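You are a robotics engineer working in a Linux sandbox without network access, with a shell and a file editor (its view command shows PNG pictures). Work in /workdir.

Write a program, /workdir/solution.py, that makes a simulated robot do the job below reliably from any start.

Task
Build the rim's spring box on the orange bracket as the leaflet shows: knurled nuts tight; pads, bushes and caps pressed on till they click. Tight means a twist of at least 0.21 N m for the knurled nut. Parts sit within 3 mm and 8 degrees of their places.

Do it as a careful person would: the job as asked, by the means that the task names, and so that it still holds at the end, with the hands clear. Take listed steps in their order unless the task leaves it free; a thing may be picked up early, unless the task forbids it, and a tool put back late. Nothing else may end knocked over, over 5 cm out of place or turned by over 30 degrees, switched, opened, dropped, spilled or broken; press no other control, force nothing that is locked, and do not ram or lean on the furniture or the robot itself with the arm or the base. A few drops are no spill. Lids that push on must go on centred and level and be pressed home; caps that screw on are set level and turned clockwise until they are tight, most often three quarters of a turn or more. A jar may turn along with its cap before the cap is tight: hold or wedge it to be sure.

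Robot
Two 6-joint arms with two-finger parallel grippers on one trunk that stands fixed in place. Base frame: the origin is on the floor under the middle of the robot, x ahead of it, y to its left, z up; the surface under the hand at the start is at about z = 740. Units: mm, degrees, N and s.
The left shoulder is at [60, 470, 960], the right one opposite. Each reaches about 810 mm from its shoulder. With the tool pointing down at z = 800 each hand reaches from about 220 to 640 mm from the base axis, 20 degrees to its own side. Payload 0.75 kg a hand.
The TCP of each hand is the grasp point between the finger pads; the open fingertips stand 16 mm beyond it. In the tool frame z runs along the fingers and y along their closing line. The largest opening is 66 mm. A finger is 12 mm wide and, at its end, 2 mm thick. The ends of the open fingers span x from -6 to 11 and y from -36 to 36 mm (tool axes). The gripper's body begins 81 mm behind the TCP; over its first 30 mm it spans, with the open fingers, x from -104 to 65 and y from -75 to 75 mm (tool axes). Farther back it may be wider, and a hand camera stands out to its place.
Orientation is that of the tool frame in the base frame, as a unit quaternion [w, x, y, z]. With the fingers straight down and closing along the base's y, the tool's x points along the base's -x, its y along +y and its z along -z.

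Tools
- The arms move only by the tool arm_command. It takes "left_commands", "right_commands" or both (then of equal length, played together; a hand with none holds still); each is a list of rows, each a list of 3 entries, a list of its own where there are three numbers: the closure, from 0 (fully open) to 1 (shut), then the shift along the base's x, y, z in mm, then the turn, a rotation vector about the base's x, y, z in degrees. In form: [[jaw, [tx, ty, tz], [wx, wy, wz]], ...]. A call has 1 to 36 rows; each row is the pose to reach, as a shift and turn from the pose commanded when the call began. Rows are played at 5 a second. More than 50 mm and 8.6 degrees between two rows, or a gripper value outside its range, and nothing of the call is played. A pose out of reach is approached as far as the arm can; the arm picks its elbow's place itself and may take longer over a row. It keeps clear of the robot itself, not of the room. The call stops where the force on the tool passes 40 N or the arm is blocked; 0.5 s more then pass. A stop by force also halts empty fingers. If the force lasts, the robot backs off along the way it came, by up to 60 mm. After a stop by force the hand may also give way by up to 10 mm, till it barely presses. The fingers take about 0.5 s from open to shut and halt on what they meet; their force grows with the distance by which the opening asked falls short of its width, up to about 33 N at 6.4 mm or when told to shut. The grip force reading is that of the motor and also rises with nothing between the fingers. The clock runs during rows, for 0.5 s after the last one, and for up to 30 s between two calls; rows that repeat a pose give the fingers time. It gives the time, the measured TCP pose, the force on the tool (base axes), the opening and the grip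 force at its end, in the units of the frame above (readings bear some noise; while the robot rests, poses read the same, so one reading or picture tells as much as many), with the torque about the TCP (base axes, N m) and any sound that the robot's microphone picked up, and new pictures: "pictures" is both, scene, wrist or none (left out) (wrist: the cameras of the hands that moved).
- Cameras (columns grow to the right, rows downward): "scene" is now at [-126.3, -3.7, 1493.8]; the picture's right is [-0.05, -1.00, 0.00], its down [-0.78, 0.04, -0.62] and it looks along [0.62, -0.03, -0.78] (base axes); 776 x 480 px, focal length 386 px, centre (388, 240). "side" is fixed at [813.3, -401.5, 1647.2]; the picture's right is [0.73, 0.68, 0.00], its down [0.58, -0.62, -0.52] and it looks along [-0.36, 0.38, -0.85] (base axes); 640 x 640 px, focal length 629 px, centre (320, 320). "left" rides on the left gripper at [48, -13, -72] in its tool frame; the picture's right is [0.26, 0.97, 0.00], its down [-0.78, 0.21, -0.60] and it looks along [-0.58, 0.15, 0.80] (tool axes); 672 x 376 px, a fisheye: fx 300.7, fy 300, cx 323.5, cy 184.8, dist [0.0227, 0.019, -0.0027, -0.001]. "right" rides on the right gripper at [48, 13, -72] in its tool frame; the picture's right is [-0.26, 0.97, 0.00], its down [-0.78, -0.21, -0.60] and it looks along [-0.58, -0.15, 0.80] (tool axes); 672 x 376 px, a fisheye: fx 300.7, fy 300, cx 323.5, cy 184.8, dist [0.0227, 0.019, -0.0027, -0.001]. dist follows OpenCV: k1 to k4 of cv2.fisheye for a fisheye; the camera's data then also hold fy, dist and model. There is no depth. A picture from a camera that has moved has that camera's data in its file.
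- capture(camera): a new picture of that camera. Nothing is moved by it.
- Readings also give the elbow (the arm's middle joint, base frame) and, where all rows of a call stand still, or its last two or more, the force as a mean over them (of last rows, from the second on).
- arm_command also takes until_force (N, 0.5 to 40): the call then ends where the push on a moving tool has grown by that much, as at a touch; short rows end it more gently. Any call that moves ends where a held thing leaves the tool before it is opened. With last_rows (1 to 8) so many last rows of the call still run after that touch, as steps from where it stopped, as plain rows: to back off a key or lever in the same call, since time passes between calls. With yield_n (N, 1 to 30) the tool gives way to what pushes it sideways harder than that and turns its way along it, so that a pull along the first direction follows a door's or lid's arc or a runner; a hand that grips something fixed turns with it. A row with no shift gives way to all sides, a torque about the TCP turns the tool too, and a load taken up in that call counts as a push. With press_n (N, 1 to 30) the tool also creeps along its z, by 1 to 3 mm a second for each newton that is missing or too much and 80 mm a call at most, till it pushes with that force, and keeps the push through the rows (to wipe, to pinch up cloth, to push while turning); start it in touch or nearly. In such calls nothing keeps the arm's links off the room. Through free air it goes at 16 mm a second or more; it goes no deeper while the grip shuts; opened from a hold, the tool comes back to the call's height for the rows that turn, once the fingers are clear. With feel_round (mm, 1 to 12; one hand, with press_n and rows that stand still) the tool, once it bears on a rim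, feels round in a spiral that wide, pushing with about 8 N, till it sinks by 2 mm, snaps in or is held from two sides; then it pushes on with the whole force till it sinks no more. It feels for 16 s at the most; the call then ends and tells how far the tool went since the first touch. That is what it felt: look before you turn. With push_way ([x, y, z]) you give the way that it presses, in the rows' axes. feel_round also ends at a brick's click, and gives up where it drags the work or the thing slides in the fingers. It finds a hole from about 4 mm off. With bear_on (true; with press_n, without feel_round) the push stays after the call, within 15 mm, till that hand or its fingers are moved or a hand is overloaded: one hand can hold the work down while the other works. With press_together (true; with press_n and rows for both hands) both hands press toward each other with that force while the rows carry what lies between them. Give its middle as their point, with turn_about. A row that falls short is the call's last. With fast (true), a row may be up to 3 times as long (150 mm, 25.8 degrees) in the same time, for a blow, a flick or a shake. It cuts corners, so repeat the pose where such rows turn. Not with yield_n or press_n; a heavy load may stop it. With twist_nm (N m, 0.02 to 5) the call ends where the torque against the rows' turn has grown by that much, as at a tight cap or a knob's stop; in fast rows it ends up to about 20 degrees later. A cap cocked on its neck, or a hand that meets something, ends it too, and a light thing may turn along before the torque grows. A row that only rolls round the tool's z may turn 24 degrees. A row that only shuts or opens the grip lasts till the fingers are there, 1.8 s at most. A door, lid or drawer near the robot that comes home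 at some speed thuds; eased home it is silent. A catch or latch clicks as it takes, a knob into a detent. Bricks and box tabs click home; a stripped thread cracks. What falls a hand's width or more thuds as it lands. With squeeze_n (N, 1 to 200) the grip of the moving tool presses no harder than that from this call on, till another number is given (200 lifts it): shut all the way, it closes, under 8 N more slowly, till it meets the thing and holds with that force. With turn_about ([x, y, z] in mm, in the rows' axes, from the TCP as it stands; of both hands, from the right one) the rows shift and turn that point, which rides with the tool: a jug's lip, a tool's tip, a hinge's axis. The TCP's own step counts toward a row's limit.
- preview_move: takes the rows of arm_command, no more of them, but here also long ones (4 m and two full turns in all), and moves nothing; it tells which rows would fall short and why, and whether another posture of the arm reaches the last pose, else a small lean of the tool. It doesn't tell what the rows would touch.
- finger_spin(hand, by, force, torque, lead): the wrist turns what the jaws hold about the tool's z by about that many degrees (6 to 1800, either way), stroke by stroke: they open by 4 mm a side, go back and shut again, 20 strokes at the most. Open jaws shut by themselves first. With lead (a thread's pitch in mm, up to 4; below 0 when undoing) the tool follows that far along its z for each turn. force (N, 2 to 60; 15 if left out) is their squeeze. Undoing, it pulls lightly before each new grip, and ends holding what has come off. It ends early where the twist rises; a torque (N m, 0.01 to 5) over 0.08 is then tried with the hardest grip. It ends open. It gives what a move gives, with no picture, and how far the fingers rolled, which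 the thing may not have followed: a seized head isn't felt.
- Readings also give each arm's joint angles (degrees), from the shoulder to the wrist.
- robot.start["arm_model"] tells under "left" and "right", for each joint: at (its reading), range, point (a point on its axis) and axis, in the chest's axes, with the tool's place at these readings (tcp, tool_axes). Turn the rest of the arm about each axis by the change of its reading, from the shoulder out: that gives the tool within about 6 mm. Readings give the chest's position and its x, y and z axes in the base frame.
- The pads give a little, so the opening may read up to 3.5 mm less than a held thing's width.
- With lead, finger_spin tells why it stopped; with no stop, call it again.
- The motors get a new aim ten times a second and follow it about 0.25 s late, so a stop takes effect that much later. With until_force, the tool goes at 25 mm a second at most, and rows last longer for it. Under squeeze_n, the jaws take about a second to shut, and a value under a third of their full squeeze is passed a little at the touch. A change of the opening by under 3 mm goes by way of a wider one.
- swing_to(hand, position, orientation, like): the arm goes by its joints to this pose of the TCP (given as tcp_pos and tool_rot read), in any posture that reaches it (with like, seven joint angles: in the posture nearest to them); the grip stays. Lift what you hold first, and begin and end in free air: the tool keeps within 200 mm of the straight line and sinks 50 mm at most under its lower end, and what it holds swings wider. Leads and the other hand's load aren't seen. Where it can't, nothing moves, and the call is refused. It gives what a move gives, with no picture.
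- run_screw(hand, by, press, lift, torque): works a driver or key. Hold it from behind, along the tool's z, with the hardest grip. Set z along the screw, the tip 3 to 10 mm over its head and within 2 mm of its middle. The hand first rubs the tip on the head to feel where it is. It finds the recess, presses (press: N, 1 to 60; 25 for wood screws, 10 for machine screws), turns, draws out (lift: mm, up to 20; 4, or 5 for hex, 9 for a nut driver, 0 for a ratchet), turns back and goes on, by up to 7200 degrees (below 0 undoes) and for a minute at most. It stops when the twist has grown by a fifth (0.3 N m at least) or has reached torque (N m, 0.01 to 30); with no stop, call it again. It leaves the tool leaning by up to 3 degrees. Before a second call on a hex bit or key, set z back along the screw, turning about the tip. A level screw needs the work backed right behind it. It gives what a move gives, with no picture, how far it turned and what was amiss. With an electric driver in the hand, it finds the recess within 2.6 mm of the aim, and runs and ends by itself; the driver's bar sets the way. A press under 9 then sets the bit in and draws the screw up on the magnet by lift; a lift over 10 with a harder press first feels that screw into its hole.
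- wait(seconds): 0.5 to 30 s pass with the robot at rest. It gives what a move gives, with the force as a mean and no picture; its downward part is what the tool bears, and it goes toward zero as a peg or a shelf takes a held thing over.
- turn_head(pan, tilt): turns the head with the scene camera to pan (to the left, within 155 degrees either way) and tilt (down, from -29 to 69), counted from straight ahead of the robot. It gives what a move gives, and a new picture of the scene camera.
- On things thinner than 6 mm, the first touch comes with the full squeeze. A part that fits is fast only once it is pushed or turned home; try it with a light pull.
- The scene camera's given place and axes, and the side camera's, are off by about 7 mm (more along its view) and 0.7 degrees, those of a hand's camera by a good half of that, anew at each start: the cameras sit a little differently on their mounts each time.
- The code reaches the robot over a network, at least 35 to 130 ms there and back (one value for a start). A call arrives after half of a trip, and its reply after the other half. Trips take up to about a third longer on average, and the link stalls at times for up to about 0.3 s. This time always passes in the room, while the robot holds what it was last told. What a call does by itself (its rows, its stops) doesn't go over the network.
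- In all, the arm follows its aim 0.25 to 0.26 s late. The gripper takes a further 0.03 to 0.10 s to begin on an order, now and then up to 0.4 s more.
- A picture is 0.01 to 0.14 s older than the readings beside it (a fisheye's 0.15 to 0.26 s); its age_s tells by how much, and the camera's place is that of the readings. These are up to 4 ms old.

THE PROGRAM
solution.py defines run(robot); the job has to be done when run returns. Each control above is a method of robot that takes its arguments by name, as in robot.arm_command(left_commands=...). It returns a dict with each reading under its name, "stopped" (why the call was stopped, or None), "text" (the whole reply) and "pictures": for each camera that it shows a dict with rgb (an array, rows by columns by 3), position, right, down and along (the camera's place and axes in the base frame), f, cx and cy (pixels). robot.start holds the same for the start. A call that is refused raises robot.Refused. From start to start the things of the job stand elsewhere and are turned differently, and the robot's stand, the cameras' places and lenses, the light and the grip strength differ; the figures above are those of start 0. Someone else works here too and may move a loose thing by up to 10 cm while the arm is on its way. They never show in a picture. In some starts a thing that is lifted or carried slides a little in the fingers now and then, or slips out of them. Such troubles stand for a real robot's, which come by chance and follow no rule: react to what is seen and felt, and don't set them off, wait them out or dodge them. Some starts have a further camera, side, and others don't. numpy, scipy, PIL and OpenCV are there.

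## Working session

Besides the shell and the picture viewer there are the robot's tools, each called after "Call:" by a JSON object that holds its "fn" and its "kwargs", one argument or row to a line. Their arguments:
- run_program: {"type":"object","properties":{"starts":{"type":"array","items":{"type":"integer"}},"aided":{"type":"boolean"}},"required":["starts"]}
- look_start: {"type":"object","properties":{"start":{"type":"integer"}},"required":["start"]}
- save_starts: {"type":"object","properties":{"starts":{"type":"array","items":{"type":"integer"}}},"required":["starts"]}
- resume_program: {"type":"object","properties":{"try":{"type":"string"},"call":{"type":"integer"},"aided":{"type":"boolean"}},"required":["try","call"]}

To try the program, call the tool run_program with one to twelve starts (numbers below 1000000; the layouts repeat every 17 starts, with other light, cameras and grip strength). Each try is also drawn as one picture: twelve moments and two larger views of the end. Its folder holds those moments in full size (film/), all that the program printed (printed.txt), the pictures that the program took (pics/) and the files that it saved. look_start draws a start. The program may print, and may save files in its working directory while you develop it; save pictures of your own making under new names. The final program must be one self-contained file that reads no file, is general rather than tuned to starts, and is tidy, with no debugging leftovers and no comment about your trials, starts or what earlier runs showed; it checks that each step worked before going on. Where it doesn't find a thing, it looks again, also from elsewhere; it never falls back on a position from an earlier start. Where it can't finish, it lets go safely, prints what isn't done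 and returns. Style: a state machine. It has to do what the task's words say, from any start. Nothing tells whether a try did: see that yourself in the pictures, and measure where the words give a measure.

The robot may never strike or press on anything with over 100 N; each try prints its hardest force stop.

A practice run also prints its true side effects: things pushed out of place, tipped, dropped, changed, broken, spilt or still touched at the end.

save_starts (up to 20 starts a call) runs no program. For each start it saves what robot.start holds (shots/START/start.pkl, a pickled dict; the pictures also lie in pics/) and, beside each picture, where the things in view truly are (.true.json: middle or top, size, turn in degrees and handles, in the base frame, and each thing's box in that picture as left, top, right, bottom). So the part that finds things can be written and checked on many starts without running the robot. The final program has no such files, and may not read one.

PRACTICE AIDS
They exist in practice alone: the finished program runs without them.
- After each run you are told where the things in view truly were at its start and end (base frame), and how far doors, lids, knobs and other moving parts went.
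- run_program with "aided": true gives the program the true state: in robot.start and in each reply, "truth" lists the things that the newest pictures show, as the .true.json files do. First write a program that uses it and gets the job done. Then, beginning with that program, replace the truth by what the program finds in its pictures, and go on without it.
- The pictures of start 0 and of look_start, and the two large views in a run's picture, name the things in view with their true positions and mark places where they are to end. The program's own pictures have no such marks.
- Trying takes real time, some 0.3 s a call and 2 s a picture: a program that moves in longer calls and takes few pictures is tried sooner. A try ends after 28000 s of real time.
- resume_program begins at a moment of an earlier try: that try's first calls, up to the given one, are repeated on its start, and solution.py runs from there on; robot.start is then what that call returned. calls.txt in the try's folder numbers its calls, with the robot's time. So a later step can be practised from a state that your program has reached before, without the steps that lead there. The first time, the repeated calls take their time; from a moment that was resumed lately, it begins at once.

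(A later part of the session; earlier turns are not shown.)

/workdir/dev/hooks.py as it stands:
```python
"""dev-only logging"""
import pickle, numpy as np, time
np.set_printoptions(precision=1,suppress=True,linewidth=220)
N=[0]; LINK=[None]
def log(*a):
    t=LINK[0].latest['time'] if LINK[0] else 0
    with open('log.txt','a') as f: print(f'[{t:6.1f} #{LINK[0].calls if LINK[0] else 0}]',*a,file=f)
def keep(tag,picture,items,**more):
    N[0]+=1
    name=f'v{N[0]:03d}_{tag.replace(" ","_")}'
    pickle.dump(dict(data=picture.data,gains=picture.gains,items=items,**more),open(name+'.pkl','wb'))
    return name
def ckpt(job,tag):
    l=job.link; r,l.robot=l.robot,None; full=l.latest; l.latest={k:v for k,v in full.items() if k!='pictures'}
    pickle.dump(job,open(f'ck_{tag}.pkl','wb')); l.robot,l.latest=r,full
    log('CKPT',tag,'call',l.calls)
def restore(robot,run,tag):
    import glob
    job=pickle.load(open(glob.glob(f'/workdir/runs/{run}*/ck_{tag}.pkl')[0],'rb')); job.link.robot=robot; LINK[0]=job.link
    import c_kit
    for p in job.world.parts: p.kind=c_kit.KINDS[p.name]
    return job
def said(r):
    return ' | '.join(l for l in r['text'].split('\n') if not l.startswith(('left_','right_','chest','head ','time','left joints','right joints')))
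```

```bash
cd /workdir && ls && wc -l src/*.py solution.py dev/*.py
```

```text
L
dev
lay.py
m.png
m2.png
mont.py
pics
runs
shots
solution.py
src
start0
  222 src/a_geometry.py
  202 src/b_vision.py
  160 src/c_kit.py
  191 src/d_arm.py
  140 src/e_world.py
   93 src/f_plans.py
  177 src/g_job.py
   57 solution.py
   66 dev/base.py
   51 dev/bundle.py
   14 dev/fing0.py
   17 dev/fing1.py
   32 dev/fing2.py
   44 dev/geo1.py
   40 dev/geo2.py
   24 dev/hooks.py
   32 dev/kin.py
   18 dev/lays.py
   17 dev/refit.py
   30 dev/rough.py
   20 dev/show.py
   19 dev/t_corr.py
   15 dev/t_hold.py
   13 dev/t_rack.py
   11 dev/t_survey.py
   13 dev/tab.py
   24 dev/viz.py
 1742 total
```

```bash
cd /workdir && cat src/a_geometry.py src/b_vision.py
```

```text
import re

import cv2
import numpy as np
from scipy.spatial import ConvexHull
from scipy.spatial.transform import Rotation
import sys; sys.path.insert(0, '/workdir/dev')  #dev
from hooks import log, keep, LINK, ckpt, restore, said  #dev

# ----------------------------------------------------------------------------
# Frames (4 x 4 matrices, mm and degrees)
# ----------------------------------------------------------------------------

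UP = np.array([0.0, 0.0, 1.0])


def rot(x=0.0, y=0.0, z=0.0):
    """Rotation matrix of a rotation vector."""
    return Rotation.from_rotvec([x, y, z], degrees=True).as_matrix()


def rotvec(R):
    return Rotation.from_matrix(R).as_rotvec(degrees=True)


def frame(p=(0, 0, 0), R=None):
    T = np.eye(4)
    T[:3, 3] = p
    if R is not None:
        T[:3, :3] = R
    return T


def inv(T):
    return frame(-T[:3, :3].T @ T[:3, 3], T[:3, :3].T)


def carry(T, points):
    """Points given in frame T, expressed in its parent."""
    return np.asarray(points, float) @ T[:3, :3].T + T[:3, 3]


def shifted(T, d):
    """T moved along its parent's axes."""
    return frame(T[:3, 3] + d, T[:3, :3])


def twist(v):
    """Frame of a shift v[:3] and a turn v[3:]."""
    return frame(v[:3], rot(*v[3:]))


def untwist(T):
    return np.r_[T[:3, 3], rotvec(T[:3, :3])]


def heading(T):
    return np.degrees(np.arctan2(T[1, 0], T[0, 0]))


def wrap(angle):
    return (angle + 180.0) % 360.0 - 180.0


def unit(v):
    v = np.asarray(v, float)
    return v / np.maximum(np.linalg.norm(v, axis=-1, keepdims=True), 1e-9)


def length(v):
    return float(np.linalg.norm(v))


# ----------------------------------------------------------------------------
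# Solids. outline() gives rows of: point, tangent, outward direction, is-silhouette
# ----------------------------------------------------------------------------

def outline_rows(points, tangent, outward, silhouette):
    n = len(points)
    return np.c_[points, np.broadcast_to(tangent, (n, 3)), np.broadcast_to(outward, (n, 3)),
                 np.broadcast_to(silhouette, n)]


def spaced(size, step):
    """Fractions that divide a length evenly, its ends left out."""
    n = max(1, int(size / step))
    return (np.arange(n) + 0.5) / n


class Hull:
    """Convex solid round some points."""

    def __init__(self, paint, points):
        self.paint = paint
        self.pose = np.eye(4)
        points = np.asarray(points, float)
        hull = ConvexHull(points)
        self.planes = np.unique(hull.equations.round(6), axis=0)
        self.edges = []
        for i, others in enumerate(hull.neighbors):
            for j in others[others > i]:
                n1, n2 = hull.equations[i, :3], hull.equations[j, :3]
                if n1 @ n2 < 0.999:
                    a, b = points[np.intersect1d(hull.simplices[i], hull.simplices[j])]
                    self.edges.append((a, b, n1, n2))

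    def entry(self, eye, rays):
        slope = rays @ self.planes[:, :3].T
        slope[np.abs(slope) < 1e-9] = 1e-9
        t = -(self.planes[:, :3] @ eye + self.planes[:, 3]) / slope
        near = np.where(slope < 0, t, -np.inf).max(1)
        far = np.where(slope > 0, t, np.inf).min(1)
        return np.where((near < far) & (near > 0), near, np.inf)

    def distance(self, points):
        return (points @ self.planes[:, :3].T + self.planes[:, 3]).max(-1)

    def outline(self, eye, step):
        rows = [np.zeros((0, 10))]
        for a, b, n1, n2 in self.edges:
            front1, front2 = n1 @ (eye - a) > 0, n2 @ (eye - a) > 0
            if front1 or front2:
                points = a + np.outer(spaced(length(b - a), step), b - a)
                rows.append(outline_rows(points, unit(b - a), unit(n1 + n2), front1 != front2))
        return np.vstack(rows)


class Round:
    """Cylinder along the z of its pose, from z0 to z1; one can look into its top within mouth."""

    def __init__(self, paint, radius, z0, z1, pose=None, mouth=0.0, bevel=0.0):
        self.paint, self.radius, self.z0, self.z1 = paint, radius, z0, z1
        self.mouth, self.bevel = mouth, bevel
        self.pose = np.eye(4) if pose is None else pose

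    def entry(self, eye, rays):
        a = np.maximum((rays[:, :2] ** 2).sum(1), 1e-12)
        b = rays[:, :2] @ eye[:2]
        square = b * b - a * (eye[:2] @ eye[:2] - self.radius ** 2)
        root = np.sqrt(np.maximum(square, 0))
        slope = np.where(np.abs(rays[:, 2]) < 1e-9, 1e-9, rays[:, 2])
        t0, t1 = (self.z0 - eye[2]) / slope, (self.z1 - eye[2]) / slope
        near = np.maximum((-b - root) / a, np.minimum(t0, t1))
        far = np.minimum((-b + root) / a, np.maximum(t0, t1))
        beside_mouth = np.linalg.norm(eye[:2] + near[:, None] * rays[:, :2], axis=1) >= self.mouth
        return np.where((square > 0) & (near < far) & (near > 0) & beside_mouth, near, np.inf)

    def distance(self, points):
        return np.maximum(np.linalg.norm(points[..., :2], axis=-1) - self.radius,
                          np.maximum(self.z0 - points[..., 2], points[..., 2] - self.z1))

    def rim(self, step):
        angle = 2 * np.pi * spaced(max(2 * np.pi * self.radius, 16 * step), step)
        return np.c_[np.cos(angle), np.sin(angle), 0 * angle]

    def outline(self, eye, step):
        radial = self.rim(step)
        side_seen = radial @ eye > self.radius
        rows = []
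        for z, way in ((self.z0, -1), (self.z1, 1)):
            face_seen = way * (eye[2] - z) > 0
            corner = unit(radial + way * UP)
            grazing = unit(abs(eye[2] - z) * radial + np.outer(np.abs(radial @ eye - self.radius), way * UP))
            normal = np.where((side_seen != face_seen)[:, None], grazing, corner)
            points = radial * self.radius + z * UP + self.bevel * (normal - np.sqrt(2) * corner)
            ring = outline_rows(points, np.cross(UP, radial), corner, side_seen != face_seen)
            rows.append(ring[side_seen | face_seen])
        distance = length(eye[:2])
        if distance > self.radius:
            heights = self.z0 + (self.z1 - self.z0) * spaced(self.z1 - self.z0, step)
            for way in (-1, 1):
                angle = np.arctan2(eye[1], eye[0]) + way * np.arccos(self.radius / distance)
                out = np.array([np.cos(angle), np.sin(angle), 0])
                rows.append(outline_rows(out * self.radius + np.outer(heights, UP), UP, out, True))
        return np.vstack(rows)


class Hole(Round):
    """Mouth of a hole in a face that looks along the z of its pose."""

    def __init__(self, paint, radius, z, pose=None):
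        super().__init__(paint, radius, z, z, pose)

    def entry(self, eye, rays):
        return np.full(len(rays), np.inf)

    def distance(self, points):
        return np.full(points.shape[:-1], np.inf)

    def outline(self, eye, step):
        radial = self.rim(step)
        rows = outline_rows(radial * self.radius + self.z0 * UP, np.cross(UP, radial), -radial,
                            radial @ eye > self.radius)
        return rows if eye[2] > self.z0 else rows[:0]


def box(paint, xs, ys, zs):
    return Hull(paint, [(x, y, z) for x in xs for y in ys for z in zs])


def placed(solids, T):
    """Copies of solids, moved by T."""
    copies = []
    for solid in solids:
        twin = object.__new__(type(solid))
        twin.__dict__.update(solid.__dict__, pose=T @ solid.pose)
        copies.append(twin)
    return copies


def first_hit(solids, eye, rays):
    """Distance to the first solid along each ray, and that solid's index."""
    depth = []
    for solid in solids:
        back = inv(solid.pose)
        depth.append(solid.entry(carry(back, eye), rays @ back[:3, :3].T))
    return np.min(depth, 0), np.argmin(depth, 0)


def clearance(solids, points):
    """Least distance from the solids to each set of points (the last but one axis)."""
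    return np.min([s.distance(carry(inv(s.pose), points)).min(-1) for s in solids], 0)
from a_geometry import *  #dev

# ----------------------------------------------------------------------------
# Pictures
# ----------------------------------------------------------------------------

def ramp(value, low, high):
    return np.clip((value - low) / (high - low), 0, 1)


def grey_gains(rgb):
    """Channel gains that make the picture's prevailing grey neutral."""
    pixels = rgb[::3, ::3].reshape(-1, 3).astype(float)
    pixels = pixels[(pixels.mean(1) > 70) & (pixels.max(1) < 245)]
    tint = pixels / pixels.mean(1, keepdims=True)
    middle = np.median(tint, 0)
    for width in (0.15, 0.08):
        middle = np.median(tint[np.abs(tint - middle).max(1) < width], 0)
    return 1 / middle


class Picture:
    """A picture with its lens and the camera's pose as the robot tells it."""

    def __init__(self, data, gains):
        self.data = data
        self.gains = gains  #dev
        self.rgb = cv2.GaussianBlur(data['rgb'].astype(np.float32), (0, 0), 0.7) * np.float32(gains)
        self.height, self.width = self.rgb.shape[:2]
        axes = Rotation.from_matrix(np.c_[data['right'], data['down'], data['along']])
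        self.told = frame(data['position'], axes.as_matrix())
        self.fisheye = data.get('model') == 'fisheye'
        self.focal = np.array([data['f'], data.get('fy', data['f'])])
        self.centre = np.array([data['cx'], data['cy']]) - 0.5
        self.maps = {}

    def project(self, points):
        """Pixels of points in the camera's frame."""
        points = np.asarray(points, float)
        if not self.fisheye:
            return points[..., :2] / np.maximum(points[..., 2:], 1e-3) * self.focal + self.centre
        aside = np.maximum(np.linalg.norm(points[..., :2], axis=-1, keepdims=True), 1e-9)
        angle = np.minimum(np.arctan2(aside, points[..., 2:]), 1.5)
        bent = angle * np.polyval(np.r_[self.data['dist'][::-1], 1], angle ** 2)
        return points[..., :2] * (bent / aside) * self.focal + self.centre

    def shows(self, pixels, margin=3):
        inside = ((pixels > margin) & (pixels < np.array([self.width, self.height]) - 1 - margin)).all(-1)
        if self.fisheye:
            inside &= np.linalg.norm(pixels - self.centre, axis=-1) < 1.08 * self.focal[0]
        return inside

    def likeness(self, paint):
        """How much each pixel looks like a paint, from 0 to 1."""
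        if paint not in self.maps:
            r, g, b = np.moveaxis(self.rgb, -1, 0)
            total = r + g + b + 20
            self.maps[paint] = np.float32(PAINTS[paint]((r - g) / total, (g - b) / total, total / 3))
        return self.maps[paint]


# Each paint as a function of warmth (red over green), yellowness (green over blue) and brightness.
PAINTS = {
    'orange': lambda w, y, v: ramp(w, 0.13, 0.25) * ramp(y, 0.0, 0.05),
    'red': lambda w, y, v: ramp(w, 0.18, 0.32) * ramp(y, 0.09, 0.04),
    'blue': lambda w, y, v: ramp(y, -0.06, -0.17),
    'wood': lambda w, y, v: ramp(y, 0.04, 0.10) * ramp(w, 0.22, 0.16) * ramp(w, 0.0, 0.04),
    'brass': lambda w, y, v: ramp(y - w, 0.07, 0.14),
    'steel': lambda w, y, v: ramp(w + y, 0.14, 0.03) * ramp(v, 40, 70) * ramp(y, -0.14, -0.07),
    'white': lambda w, y, v: ramp(np.abs(w) + np.abs(y), 0.14, 0.05) * (0.7 * ramp(v, 35, 65) + 0.3 * ramp(v, 90, 170)),
    'black': lambda w, y, v: ramp(v, 90, 60) * ramp(np.abs(w) + np.abs(y), 0.22, 0.12),
    'finger': lambda w, y, v: ramp(v, 100, 55),
}
# These take on the colours round them, so their edges count whatever the colour.
SHINY = ('steel', 'brass', 'white')


def sample(image, pixels):
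    pixels = np.float32(pixels)
    return cv2.remap(image, pixels[..., 0], pixels[..., 1], cv2.INTER_LINEAR,
                     borderMode=cv2.BORDER_REPLICATE)


# ----------------------------------------------------------------------------
# Fitting a model's edges to a picture
# ----------------------------------------------------------------------------

class Edges:
    """The edge points of a model that a camera should see, with what hides them taken out."""

    def __init__(self, picture, solids, pose, hiders=(), step=2.0):
        eye = inv(pose)[:3, 3]
        rows, paints = [], []
        for solid in solids:
            part = solid.outline(carry(inv(solid.pose), eye), step)
            R = solid.pose[:3, :3]
            rows.append(np.c_[carry(solid.pose, part[:, :3]), part[:, 3:6] @ R.T, part[:, 6:9] @ R.T, part[:, 9]])
            paints += [solid.paint] * len(part)
        rows, paints = np.vstack(rows), np.array(paints)
        everything = list(solids) + placed(hiders, inv(pose))
        sight = rows[:, :3] - eye
        distance = np.linalg.norm(sight, axis=1)
        across = unit(np.cross(rows[:, 3:6], sight))
        across *= np.sign((across * rows[:, 6:9]).sum(1) + 1e-9)[:, None]
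        shown = first_hit(everything, eye, unit(sight))[0] > distance - 1.4
        shown &= picture.shows(picture.project(carry(pose, rows[:, :3])))
        depth, index = first_hit(everything, eye, unit(unit(sight) + 0.008 * across))
        behind = np.where(np.isfinite(depth), np.array([s.paint for s in everything])[index], '')
        shown &= (behind != 'finger') | ~np.isin(paints, ('black', 'finger'))
        self.points, self.tangents, self.across = rows[shown, :3], rows[shown, 3:6], across[shown]
        self.paints = paints[shown]
        self.bold = (behind != paints)[shown] & (rows[shown, 9] > 0)

    def in_picture(self, picture, pose):
        """Pixel of each point, and the outward normal there."""
        pixels = picture.project(carry(pose, self.points))
        along = unit(picture.project(carry(pose, self.points + 0.1 * self.tangents)) - pixels)
        normals = np.c_[-along[:, 1], along[:, 0]]
        outward = picture.project(carry(pose, self.points + 0.1 * self.across)) - pixels
        return pixels, normals * np.sign((normals * outward).sum(1) + 1e-12)[:, None]

    def paint_along(self, picture, pixels):
        values = np.zeros(pixels.shape[:-1], np.float32)
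        for paint in set(self.paints):
            mine = self.paints == paint
            values[mine] = sample(picture.likeness(paint), pixels[mine])
        return values

    def match(self, picture, pose, reach):
        """Look across each point for the picture's edge: its pixel, the normal and a weight."""
        pixels, normals = self.in_picture(picture, pose)
        offsets = np.arange(-reach - 2, reach + 3)
        line = pixels[:, None] + offsets[:, None] * normals[:, None]
        aside = np.c_[normals[:, 1], -normals[:, 0]][:, None]
        colour = sum(sample(picture.rgb, line + k * aside) for k in (-1, 0, 1)) / 3
        paint = self.paint_along(picture, line)
        slope = np.linalg.norm(colour[:, 2:] - colour[:, :-2], axis=2)
        before, here, after = slope[:, :-2], slope[:, 1:-1], slope[:, 2:]
        inner, outer = paint[:, :-4], paint[:, 4:]
        vague = np.isin(self.paints, SHINY)[:, None] * (0.15 if reach <= 6 else 0.05)
        fitting = np.where(self.bold[:, None], np.maximum(inner - outer, 0) + 0.12 * inner + vague,
                           (0.4 * np.minimum(inner, outer) + vague) * (reach <= 4))
        score = fitting * here / (here + 25) * ((here >= before) & (here > after) & (here > 5))
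        score *= picture.shows(line[:, 2:-2], 1)
        best = np.argmax(score * np.exp(-0.5 * (offsets[2:-2] / reach) ** 2), 1)
        pick = np.arange(len(best)), best
        bend = np.minimum(before[pick] - 2 * here[pick] + after[pick], -1e-3)
        found = offsets[2:-2][best] + np.clip(0.5 * (before[pick] - after[pick]) / bend, -0.5, 0.5)
        return pixels + found[:, None] * normals, normals, score[pick]


class Fit:
    """Pose of a model in the camera's frame, refined from a guess on the picture's edges.

    slack is the guess's uncertainty along and about the model's own axes. share tells how
    much of the outline was found again, and spread how uncertain the result still is.
    """

    def __init__(self, picture, solids, guess, slack, hiders=(), reaches=(12, 7, 4, 3), step=2.0, start=None):
        self.pose, self.share, self.count = guess if start is None else start, 0.0, 0
        slack = np.maximum(np.asarray(slack, float), 1e-3)
        self.spread = slack
        state = untwist(inv(guess) @ self.pose)
        for reach in reaches:
            edges = Edges(picture, solids, self.pose, hiders, step)
            if edges.bold.sum() < 8:
                self.share = 0.0
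                return
            targets, normals, weights = edges.match(picture, self.pose, reach)

            def misses(v):
                return ((picture.project(carry(guess @ twist(v), edges.points)) - targets) * normals).sum(1)

            for width in (reach, reach / 2, reach / 3, reach / 4):
                miss = misses(state)
                slopes = np.transpose([(misses(state + 0.01 * e) - miss) / 0.01 for e in np.eye(6)])
                trust = 0.5 * weights / (1 + (miss / max(width, 0.7)) ** 2) ** 2
                normal = slopes.T @ (trust[:, None] * slopes) + np.diag(slack ** -2)
                state -= np.linalg.solve(normal, slopes.T @ (trust * miss) + state / slack ** 2)
            self.pose = guess @ twist(state)
        agreed = (np.abs(misses(state)) < 1.5) & (weights > 0.04)
        self.count = int((agreed & edges.bold).sum())
        self.share = self.count / edges.bold.sum()
        self.spread = np.sqrt(np.diag(np.linalg.inv(normal)))


def best_guess(picture, solids, guess, moves, hiders=(), step=4.0, gap=3.0):
    """Of some moves of a model (in its own frame), the one whose outline best parts paint from ground."""
    edges = Edges(picture, solids, guess, hiders, step)
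    if edges.bold.sum() < 8:
        return guess, 0.0
    _, normals = edges.in_picture(picture, guess)
    poses = guess @ np.asarray(moves)
    points = np.einsum('mij,nj->nmi', poses[:, :3, :3], edges.points) + poses[:, :3, 3]
    pixels = picture.project(points)
    contrast = sum(edges.paint_along(picture, pixels - k * gap * normals[:, None])
                   - edges.paint_along(picture, pixels + k * gap * normals[:, None]) for k in (1, 2)) / 2
    step = np.linalg.norm(sample(picture.rgb, pixels - gap * normals[:, None])
                          - sample(picture.rgb, pixels + gap * normals[:, None]), axis=-1)
    contrast += 0.6 * np.isin(edges.paints, SHINY)[:, None] * step / (step + 25)
    scores = (contrast * picture.shows(pixels))[edges.bold].mean(0)
    return poses[np.argmax(scores)], float(scores.max())
```

```bash
cd /workdir && cat src/c_kit.py src/d_arm.py
```

```text
from b_vision import *  #dev

# ----------------------------------------------------------------------------
# The robot's shape
# ----------------------------------------------------------------------------

TABLE_Z = 740.0
SHOULDERS = {'left': np.array([60.0, 470.0, 960.0]), 'right': np.array([60.0, -470.0, 960.0])}
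HAND_LENGTH = 199.7
FULL_OPENING = 66.0
TIP = np.array([4.3, 0.0, 16.0])
TIP_ON_AXIS = np.array([0.0, 0.0, 16.0])
ROOM = [box('table', (170, 1200), (-900, 900), (TABLE_Z - 50, TABLE_Z)),
        box('table', (-200, 192), (-700, 700), (TABLE_Z, TABLE_Z + 84))]


def finger_corners(gap):
    """Corners of each finger's wedge and of its root, in the tool's frame."""
    wedge = ([(x, out, 16) for x in (-0.7, 9.3) for out in (0, 1.7)]
             + [(x, out, -32) for x in (-18, 18.8) for out in (0, 18)])
    root = [(x, out, z) for x in (-20, 20) for out, z in ((0, -32), (26, -32), (38, -44), (38, -70), (0, -70))]
    return [np.array([(x, side * (gap / 2 + 0.1 + 0.1 * (16 - z) + out), z) for x, out, z in piece])
            for piece in (wedge, root) for side in (1, -1)]


def fingers(gap):
    """The two wedges, then the two roots."""
    return [Hull('finger', corners) for corners in finger_corners(gap)]


def gripper_points(side, gap):
    """Points all over the gripper, to check what it would touch."""
    def lattice(*spans):
        axes = [np.linspace(a, b, 2 + int((b - a) / 9)) for a, b in spans]
        return np.stack(np.meshgrid(*axes), -1).reshape(-1, 3)

    lens = -14 if side == 'left' else 14
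    points = [lattice((-30, 30), (-75, 75), (-81, -81)), lattice((-104, -30), (-23, 23), (-81, -81)),
              lattice((38, 66), (lens - 13, lens + 13), (-80, -67))]
    for corners in finger_corners(gap):
        first, second = np.triu_indices(len(corners), 1)
        points += [corners] + [corners[first] * t + corners[second] * (1 - t) for t in (0.25, 0.5, 0.75)]
    return np.vstack(points)


def pointing(roll, lean=0.0):
    """Tool axes: fingers down, leaning the way that the camera looks, then turned about the vertical."""
    return rot(z=roll) @ rot(y=180 - lean)


def tool_at(place, R, point=TIP):
    """The tool's pose that has one of its points, by default the middle of the fingertips, at a place."""
    return frame(np.asarray(place, float) - R @ point, R)


def stretch(side, T):
    """Distance from the shoulder to the wrist."""
    return length(T[:3, 3] - HAND_LENGTH * T[:3, 2] - SHOULDERS[side])


def outward(side, point):
    """Heading from the shoulder to a point."""
    away = np.asarray(point)[:2] - SHOULDERS[side][:2]
    return np.degrees(np.arctan2(away[1], away[0]))


# ----------------------------------------------------------------------------
# The kit's shapes. Each thing's frame has x away from the robot, y to the left and z up,
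# with its origin under its middle; the rocker shares the bracket's x and y.
# ----------------------------------------------------------------------------

STUD_TOP = 108.0
STUDS = [(22.0, 28.0), (22.0, -28.0)]
PEGS = [(58.0, 30.0), (58.0, -30.0)]
CORNER_HOLES = [(45.0, 74.0), (45.0, -74.0)]
HINGE = np.array([-50.0, 0.0, 31.6])
ROCKER_SEAT = 20.0
TO_LEFT, TO_RIGHT = rot(x=-90), rot(x=90)


def bracket_solids():
    solids = [box('orange', (-78, 78), (-92, 92), (0, 4)), box('orange', (-53.2, -47.2), (-50, 50), (4, 20))]
    for side, way in ((1, TO_LEFT), (-1, TO_RIGHT)):
        solids += [box('orange', (-70, -30.2), (50 * side, 54 * side), (4, 47.2)),
                   Hole('orange', 5.7, 54, frame(HINGE, way)), Hole('orange', 5.7, -50, frame(HINGE, way))]
    solids += [Hole('orange', 7.1, 4, frame((x, y, 0))) for x, y in CORNER_HOLES]
    solids += [Round('steel', 4.8, 6, STUD_TOP - 0.8, frame((x, y, 0))) for x, y in STUDS]
    return solids + [Round('steel', 3.4, 4, 11.6, frame((x, y, 0))) for x, y in PEGS]


def rocker_solids():
    axis = HINGE - ROCKER_SEAT * UP
    return ([box('orange', (-59.5, 70), (-48, 48), (0, 4)), box('orange', (-16.7, -12.7), (-30, 30), (4, 28)),
             Round('orange', 9, -48, 48, frame(axis, TO_LEFT))]
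            + [Hole('orange', 6, 48, frame(axis, way)) for way in (TO_LEFT, TO_RIGHT)]
            + [Hole('orange', 5.8, 4, frame((x, y, 0))) for x, y in STUDS])


SITE_SHAPES = {
    'bracket': bracket_solids(),
    'rocker': [],
    'right tray': [box('wood', (-76.7, 76.7), (-104, 104), (0, 12)), box('wood', (-5, 4), (2, 99), (12, 20))],
    'left tray': [box('wood', (-51.7, 51.7), (-104, 104), (0, 12))],
    'rack': [box('wood', (-20, 20), (-86, 146), (0, 12)), box('wood', (-12, 12), (113, 127), (12, 24.5))]
            + [box('wood', (-13, 13), (y - 4, y + 4), (12, 27)) for y in (-29.5, 40.3)],
}


class Kind:
    """A sort of part: its shape, its places on a tray, and the ways to hold it.

    Round parts lie along their own z. A hold is the tool's pose in the part's frame, and comes
    with a cost; width is what the fingers close on.
    """

    def __init__(self, solids, width, holds, tray, slots, is_round=True):
        self.solids, self.width, self.holds = solids, width, holds
        self.tray, self.slots = tray, slots
        self.turns = range(-180, 180, 6) if is_round else (0,)


def from_above(height, point=TIP):
    """Holds of a standing part, with the fingertips so high over its lower end."""
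    return [(tool_at((0, 0, height), pointing(0, lean), point), 0.1 * lean) for lean in range(0, 41, 5)]


def upright(x, ys, z=12.0):
    return [frame((x, y, z)) for y in ys]


FIN_HOLDS = [(tool_at((-14.7, 0, 14), rot(y=-cant) @ pointing(-90), TIP_ON_AXIS), 1.8 * cant)
             for cant in range(0, 31, 2)]
PIN_SHANK_HOLDS = [(tool_at((6, 0, 60), rot(y=90 - lean)), 0.1 * lean) for lean in (0, 10, 20)]
PIN_HEAD_HOLDS = [(tool_at((5, 0, 6), rot(y=90 - 25)), 0)]
CAP_END_HOLDS = [(tool_at((0, -1, 8.5), rot(y=askew) @ rot(x=90)), 0.4 * askew) for askew in (0, 6, 12, 18, 24)]
CAP_SIDE_HOLDS = [(tool_at((-4, 0, 11), rot(y=-90 - 20)), 0)]

KINDS = {
    'bush': Kind([Round('white', 6.8, 0, 4), Round('white', 12, 4, 14, bevel=1.0), Hole('white', 4.8, 14)],
                 24, from_above(8), 'left tray', upright(-26, (-75, -25))),
    'pad': Kind([Round('black', 11, 0, 16, bevel=2.5)],
                22, from_above(8), 'left tray', upright(-26, (25, 75))),
    'rocker': Kind(rocker_solids(), 4, FIN_HOLDS, 'rocker', [frame()], is_round=False),
    'pin': Kind([Round('steel', 9, 0, 10.5, bevel=0.8), Round('steel', 5, 10.5, 135.5, bevel=1.2)],
                10, PIN_SHANK_HOLDS, 'rack', [frame((0, -68, 30), TO_LEFT)]),
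    'pin cap': Kind([Round('blue', 9, 0, 17, bevel=1.0), Hole('blue', 5.4, 0, frame(R=rot(x=180)))],
                    17.5, CAP_END_HOLDS, 'rack', [frame((0, 111.5, 30), TO_LEFT)]),
    'cup': Kind([Round('black', 16, 0, 9.7, mouth=14), Hole('black', 14.2, 9.7), Hole('black', 6, 2.5)],
                32, from_above(3), 'left tray', upright(26, (-25, 25))),
    'spring': Kind([Round('black', 12.4, 0, 41.5)],
                   25, from_above(20), 'right tray', upright(53.3, (75, 25))),
    'keeper': Kind([Round('brass', 8, 0, 6), Round('brass', 14, 6, 13, bevel=0.8), Hole('brass', 5.3, 13)],
                   28, from_above(6), 'right tray', upright(53.3, (-25, -75))),
    'washer': Kind([Round('steel', 11.8, 0, 2), Hole('steel', 5.3, 2)],
                   24, from_above(-2), 'right tray', upright(-0.5, (75, 25), 20.0)),
    'nut': Kind([Round('steel', 14, 0, 12, bevel=0.8), Hole('steel', 5.2, 12)],
                28, from_above(2.5, TIP_ON_AXIS)[:1], 'right tray', upright(-0.5, (-25, -75))),
    'thread cap': Kind([Round('red', 8, 0, 15, bevel=2.0)],
                       16, from_above(5), 'right tray', upright(-52.3, (25, -25))),
}
from c_kit import *  #dev

# ----------------------------------------------------------------------------
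# Arms
# ----------------------------------------------------------------------------

FULL_STRETCH = 602.0
CARRY_Z = 925.0
PARKING = {'left': (350.0, 350.0, 1000.0), 'right': (400.0, -350.0, 1000.0)}


class Trouble(Exception):
    """A step did not work out."""


class Link:
    """The robot and its latest readings."""

    def __init__(self, robot):
        self.robot = robot
        self.latest = robot.start
        self.clicks = 0
        LINK[0] = self; self.calls = 0  #dev

    def call(self, control, **arguments):
        self.calls += 1  #dev
        try:
            reply = getattr(self.robot, control)(**arguments)
        except self.robot.Refused as refusal:
            raise Trouble(f'{control} was refused: {refusal}') from None
        if 'time' in reply:
            self.latest = reply
        if 'heard' in reply['text']: log('HEARD', said(reply), {k: v for k, v in reply.items() if 'heard' in k})  #dev
        self.clicks += bool(re.search(r'heard:.*(snap|click)', reply['text']))
        return reply


def between(a, b, share):
    turn = rot(*(rotvec(b[:3, :3] @ a[:3, :3].T) * share))
    return frame(a[:3, 3] + (b[:3, 3] - a[:3, 3]) * share, turn @ a[:3, :3])


def raised(T, height=CARRY_Z):
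    return shifted(T, max(height - T[2, 3], 0) * UP)


class Hand:
    """One arm, in the frame of its own readings.

    Its joints stick, so where it comes to rest depends on the way it came. aim is where the
    present command leaves it after a downward approach; settle() makes such approaches.
    """

    def __init__(self, link, side):
        self.link, self.side = link, side
        self.aim = self.pose
        self.opening = FULL_OPENING
        data = link.latest['pictures'][side]
        self.gains = grey_gains(data['rgb'])
        self.told_mount = inv(Picture(data, self.gains).told) @ self.pose
        self.mount = self.told_mount
        self.skew = np.eye(3)
        self.offset = np.zeros(3)
        self.bearings = {}
        self.load = None

    def reading(self, name):
        return self.link.latest[f'{self.side}_{name}']

    @property
    def pose(self):
        w, x, y, z = self.reading('tool_rot')
        return frame(self.reading('tcp_pos'), Rotation.from_quat([x, y, z, w]).as_matrix())

    @property
    def gap(self):
        return self.reading('finger_gap')

    def within_reach(self, T):
        """T, drawn in toward the shoulder if the arm is too short for it."""
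        wrist = T[:3, 3] - HAND_LENGTH * T[:3, 2] - SHOULDERS[self.side]
        excess = length(wrist[:2]) - np.sqrt(max(FULL_STRETCH ** 2 - wrist[2] ** 2, 0))
        return shifted(T, -max(excess, 0) * unit(wrist * [1, 1, 0]))

    def play(self, poses, **options):
        """One row for each pose."""
        jaw = float(np.clip(1 - self.opening / FULL_OPENING, 0, 1))
        for first in range(0, len(poses), 36):
            part = poses[first:first + 36]
            rows = [[jaw, (T[:3, 3] - self.aim[:3, 3]).tolist(),
                     rotvec(T[:3, :3] @ self.aim[:3, :3].T).tolist()] for T in part]
            reply = self.link.call('arm_command', **{f'{self.side}_commands': rows}, **options)
            self.aim = self.pose if reply['stopped'] else part[-1]
            if reply['stopped']:
                break
        return reply

    def path(self, stops, pace):
        """Rows through some poses, at most pace mm apart."""
        rows, last = [], self.aim
        for stop in stops:
            step = untwist(inv(last) @ stop)
            count = int(max(length(step[:3]) / pace, length(step[3:]) / 7.5)) + 1
            rows += [self.within_reach(between(last, stop, (k + 1) / count)) for k in range(count)]
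            last = stop
        return rows

    def move(self, *stops, pace=36.0, rest=0):
        rows = self.path(stops, pace)
        reply = self.play(rows + rows[-1:] * rest)
        if reply['stopped']:
            raise Trouble(f"the {self.side} arm was stopped: {reply['stopped']}")
        return reply

    def settle(self, goal, within=1.0, short=1.5, via=(), way=UP):
        """Approach a pose from one way, again and again until the readings agree with it.

        within is the miss allowed across that way, short the miss along it.
        """
        back = 24 * way + way[2] * rot(z=outward(self.side, goal[:3, 3])) @ np.array([-5.0, 5.0, 0.0])
        for attempt in range(6):
            rows = self.path([*via, shifted(goal, back)], 36.0)
            rows += rows[-1:] + [self.within_reach(shifted(goal, back * k)) for k in (0.7, 0.45, 0.2, 0, 0)]
            if self.play(rows)['stopped']:
                raise Trouble(f'the {self.side} arm was stopped on its approach')
            self.aim = between(self.aim, self.pose, 0.6 if attempt else 1.0)
            miss = carry(self.pose, TIP) - carry(goal, TIP)
            log('   settle', miss, rotvec(self.pose[:3, :3] @ goal[:3, :3].T))  #dev
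            if length(np.cross(miss, way)) < within * (1 + 0.15 * attempt) and abs(miss @ way) < short:
                return
            via = ()

    def travel(self, goal, **tolerance):
        """Go up, over everything on the table, and come down on a pose."""
        self.settle(goal, via=[raised(self.aim), raised(goal)], **tolerance)

    def park(self):
        spot = frame(PARKING[self.side], pointing(0))
        if length(self.aim[:3, 3] - spot[:3, 3]) > 5:
            self.move(raised(self.aim), spot)

    def jaws(self, opening, rows=3, **options):
        self.opening = opening
        return self.play([self.aim] * rows, **options)

    def photograph(self):
        return Picture(self.link.call('capture', camera=self.side)['pictures'][self.side], self.gains)

    def fingers_in_view(self):
        return placed(fingers(self.gap), self.mount)

    def in_view(self):
        """The fingers and what they hold, in the camera's frame."""
        held = placed(self.load.kind.solids, self.mount @ self.load.pose) if self.load else []
        return self.fingers_in_view() + held

    def calibrate(self):
        """Find how the camera really sits, from the outline of the open fingers."""
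        picture = self.photograph()
        shape = fingers(FULL_OPENING)
        moves = [frame((x, y, z)) for x in range(-12, 13, 2) for y in range(-10, 11, 2) for z in range(-14, 15, 2)]
        guess, _ = best_guess(picture, shape[:2], self.told_mount, moves, placed(shape[2:], self.told_mount))
        fit = Fit(picture, shape[:2], guess, (5, 5, 5, 0.35, 0.35, 0.35), placed(shape[2:], guess),
                  reaches=(8, 6, 4, 3), step=1.0)
        self.mount = fit.pose
        log(self.side, 'mount', untwist(inv(self.told_mount) @ fit.pose), round(fit.share, 2), keep('cal', picture, [(shape, fit.pose)]))  #dev
        return fit.share > 0.75


class Bearing:
    """How one hand's readings relate to a site: where it stands, and how the tool is skewed there."""

    def __init__(self, place, skew):
        self.place, self.skew, self.known = place, skew, False

    def local(self, read):
        return inv(self.place) @ frame(read[:3, 3], self.skew @ read[:3, :3])

    def read(self, local):
        T = self.place @ local
        return frame(T[:3, 3], self.skew.T @ T[:3, :3])

    def learn(self, read, local):
        """Take in that the tool is at local while it reads as read."""
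        whole = local[:3, :3] @ read[:3, :3].T
        turn = heading(self.skew) - heading(whole)
        trusted = not self.known and abs(wrap(turn - heading(self.place))) < 6
        level = rot(z=heading(self.place) if trusted else turn)
        self.known = True
        self.skew = level @ whole
        self.place = frame(read[:3, 3] - level @ local[:3, 3], level)
```

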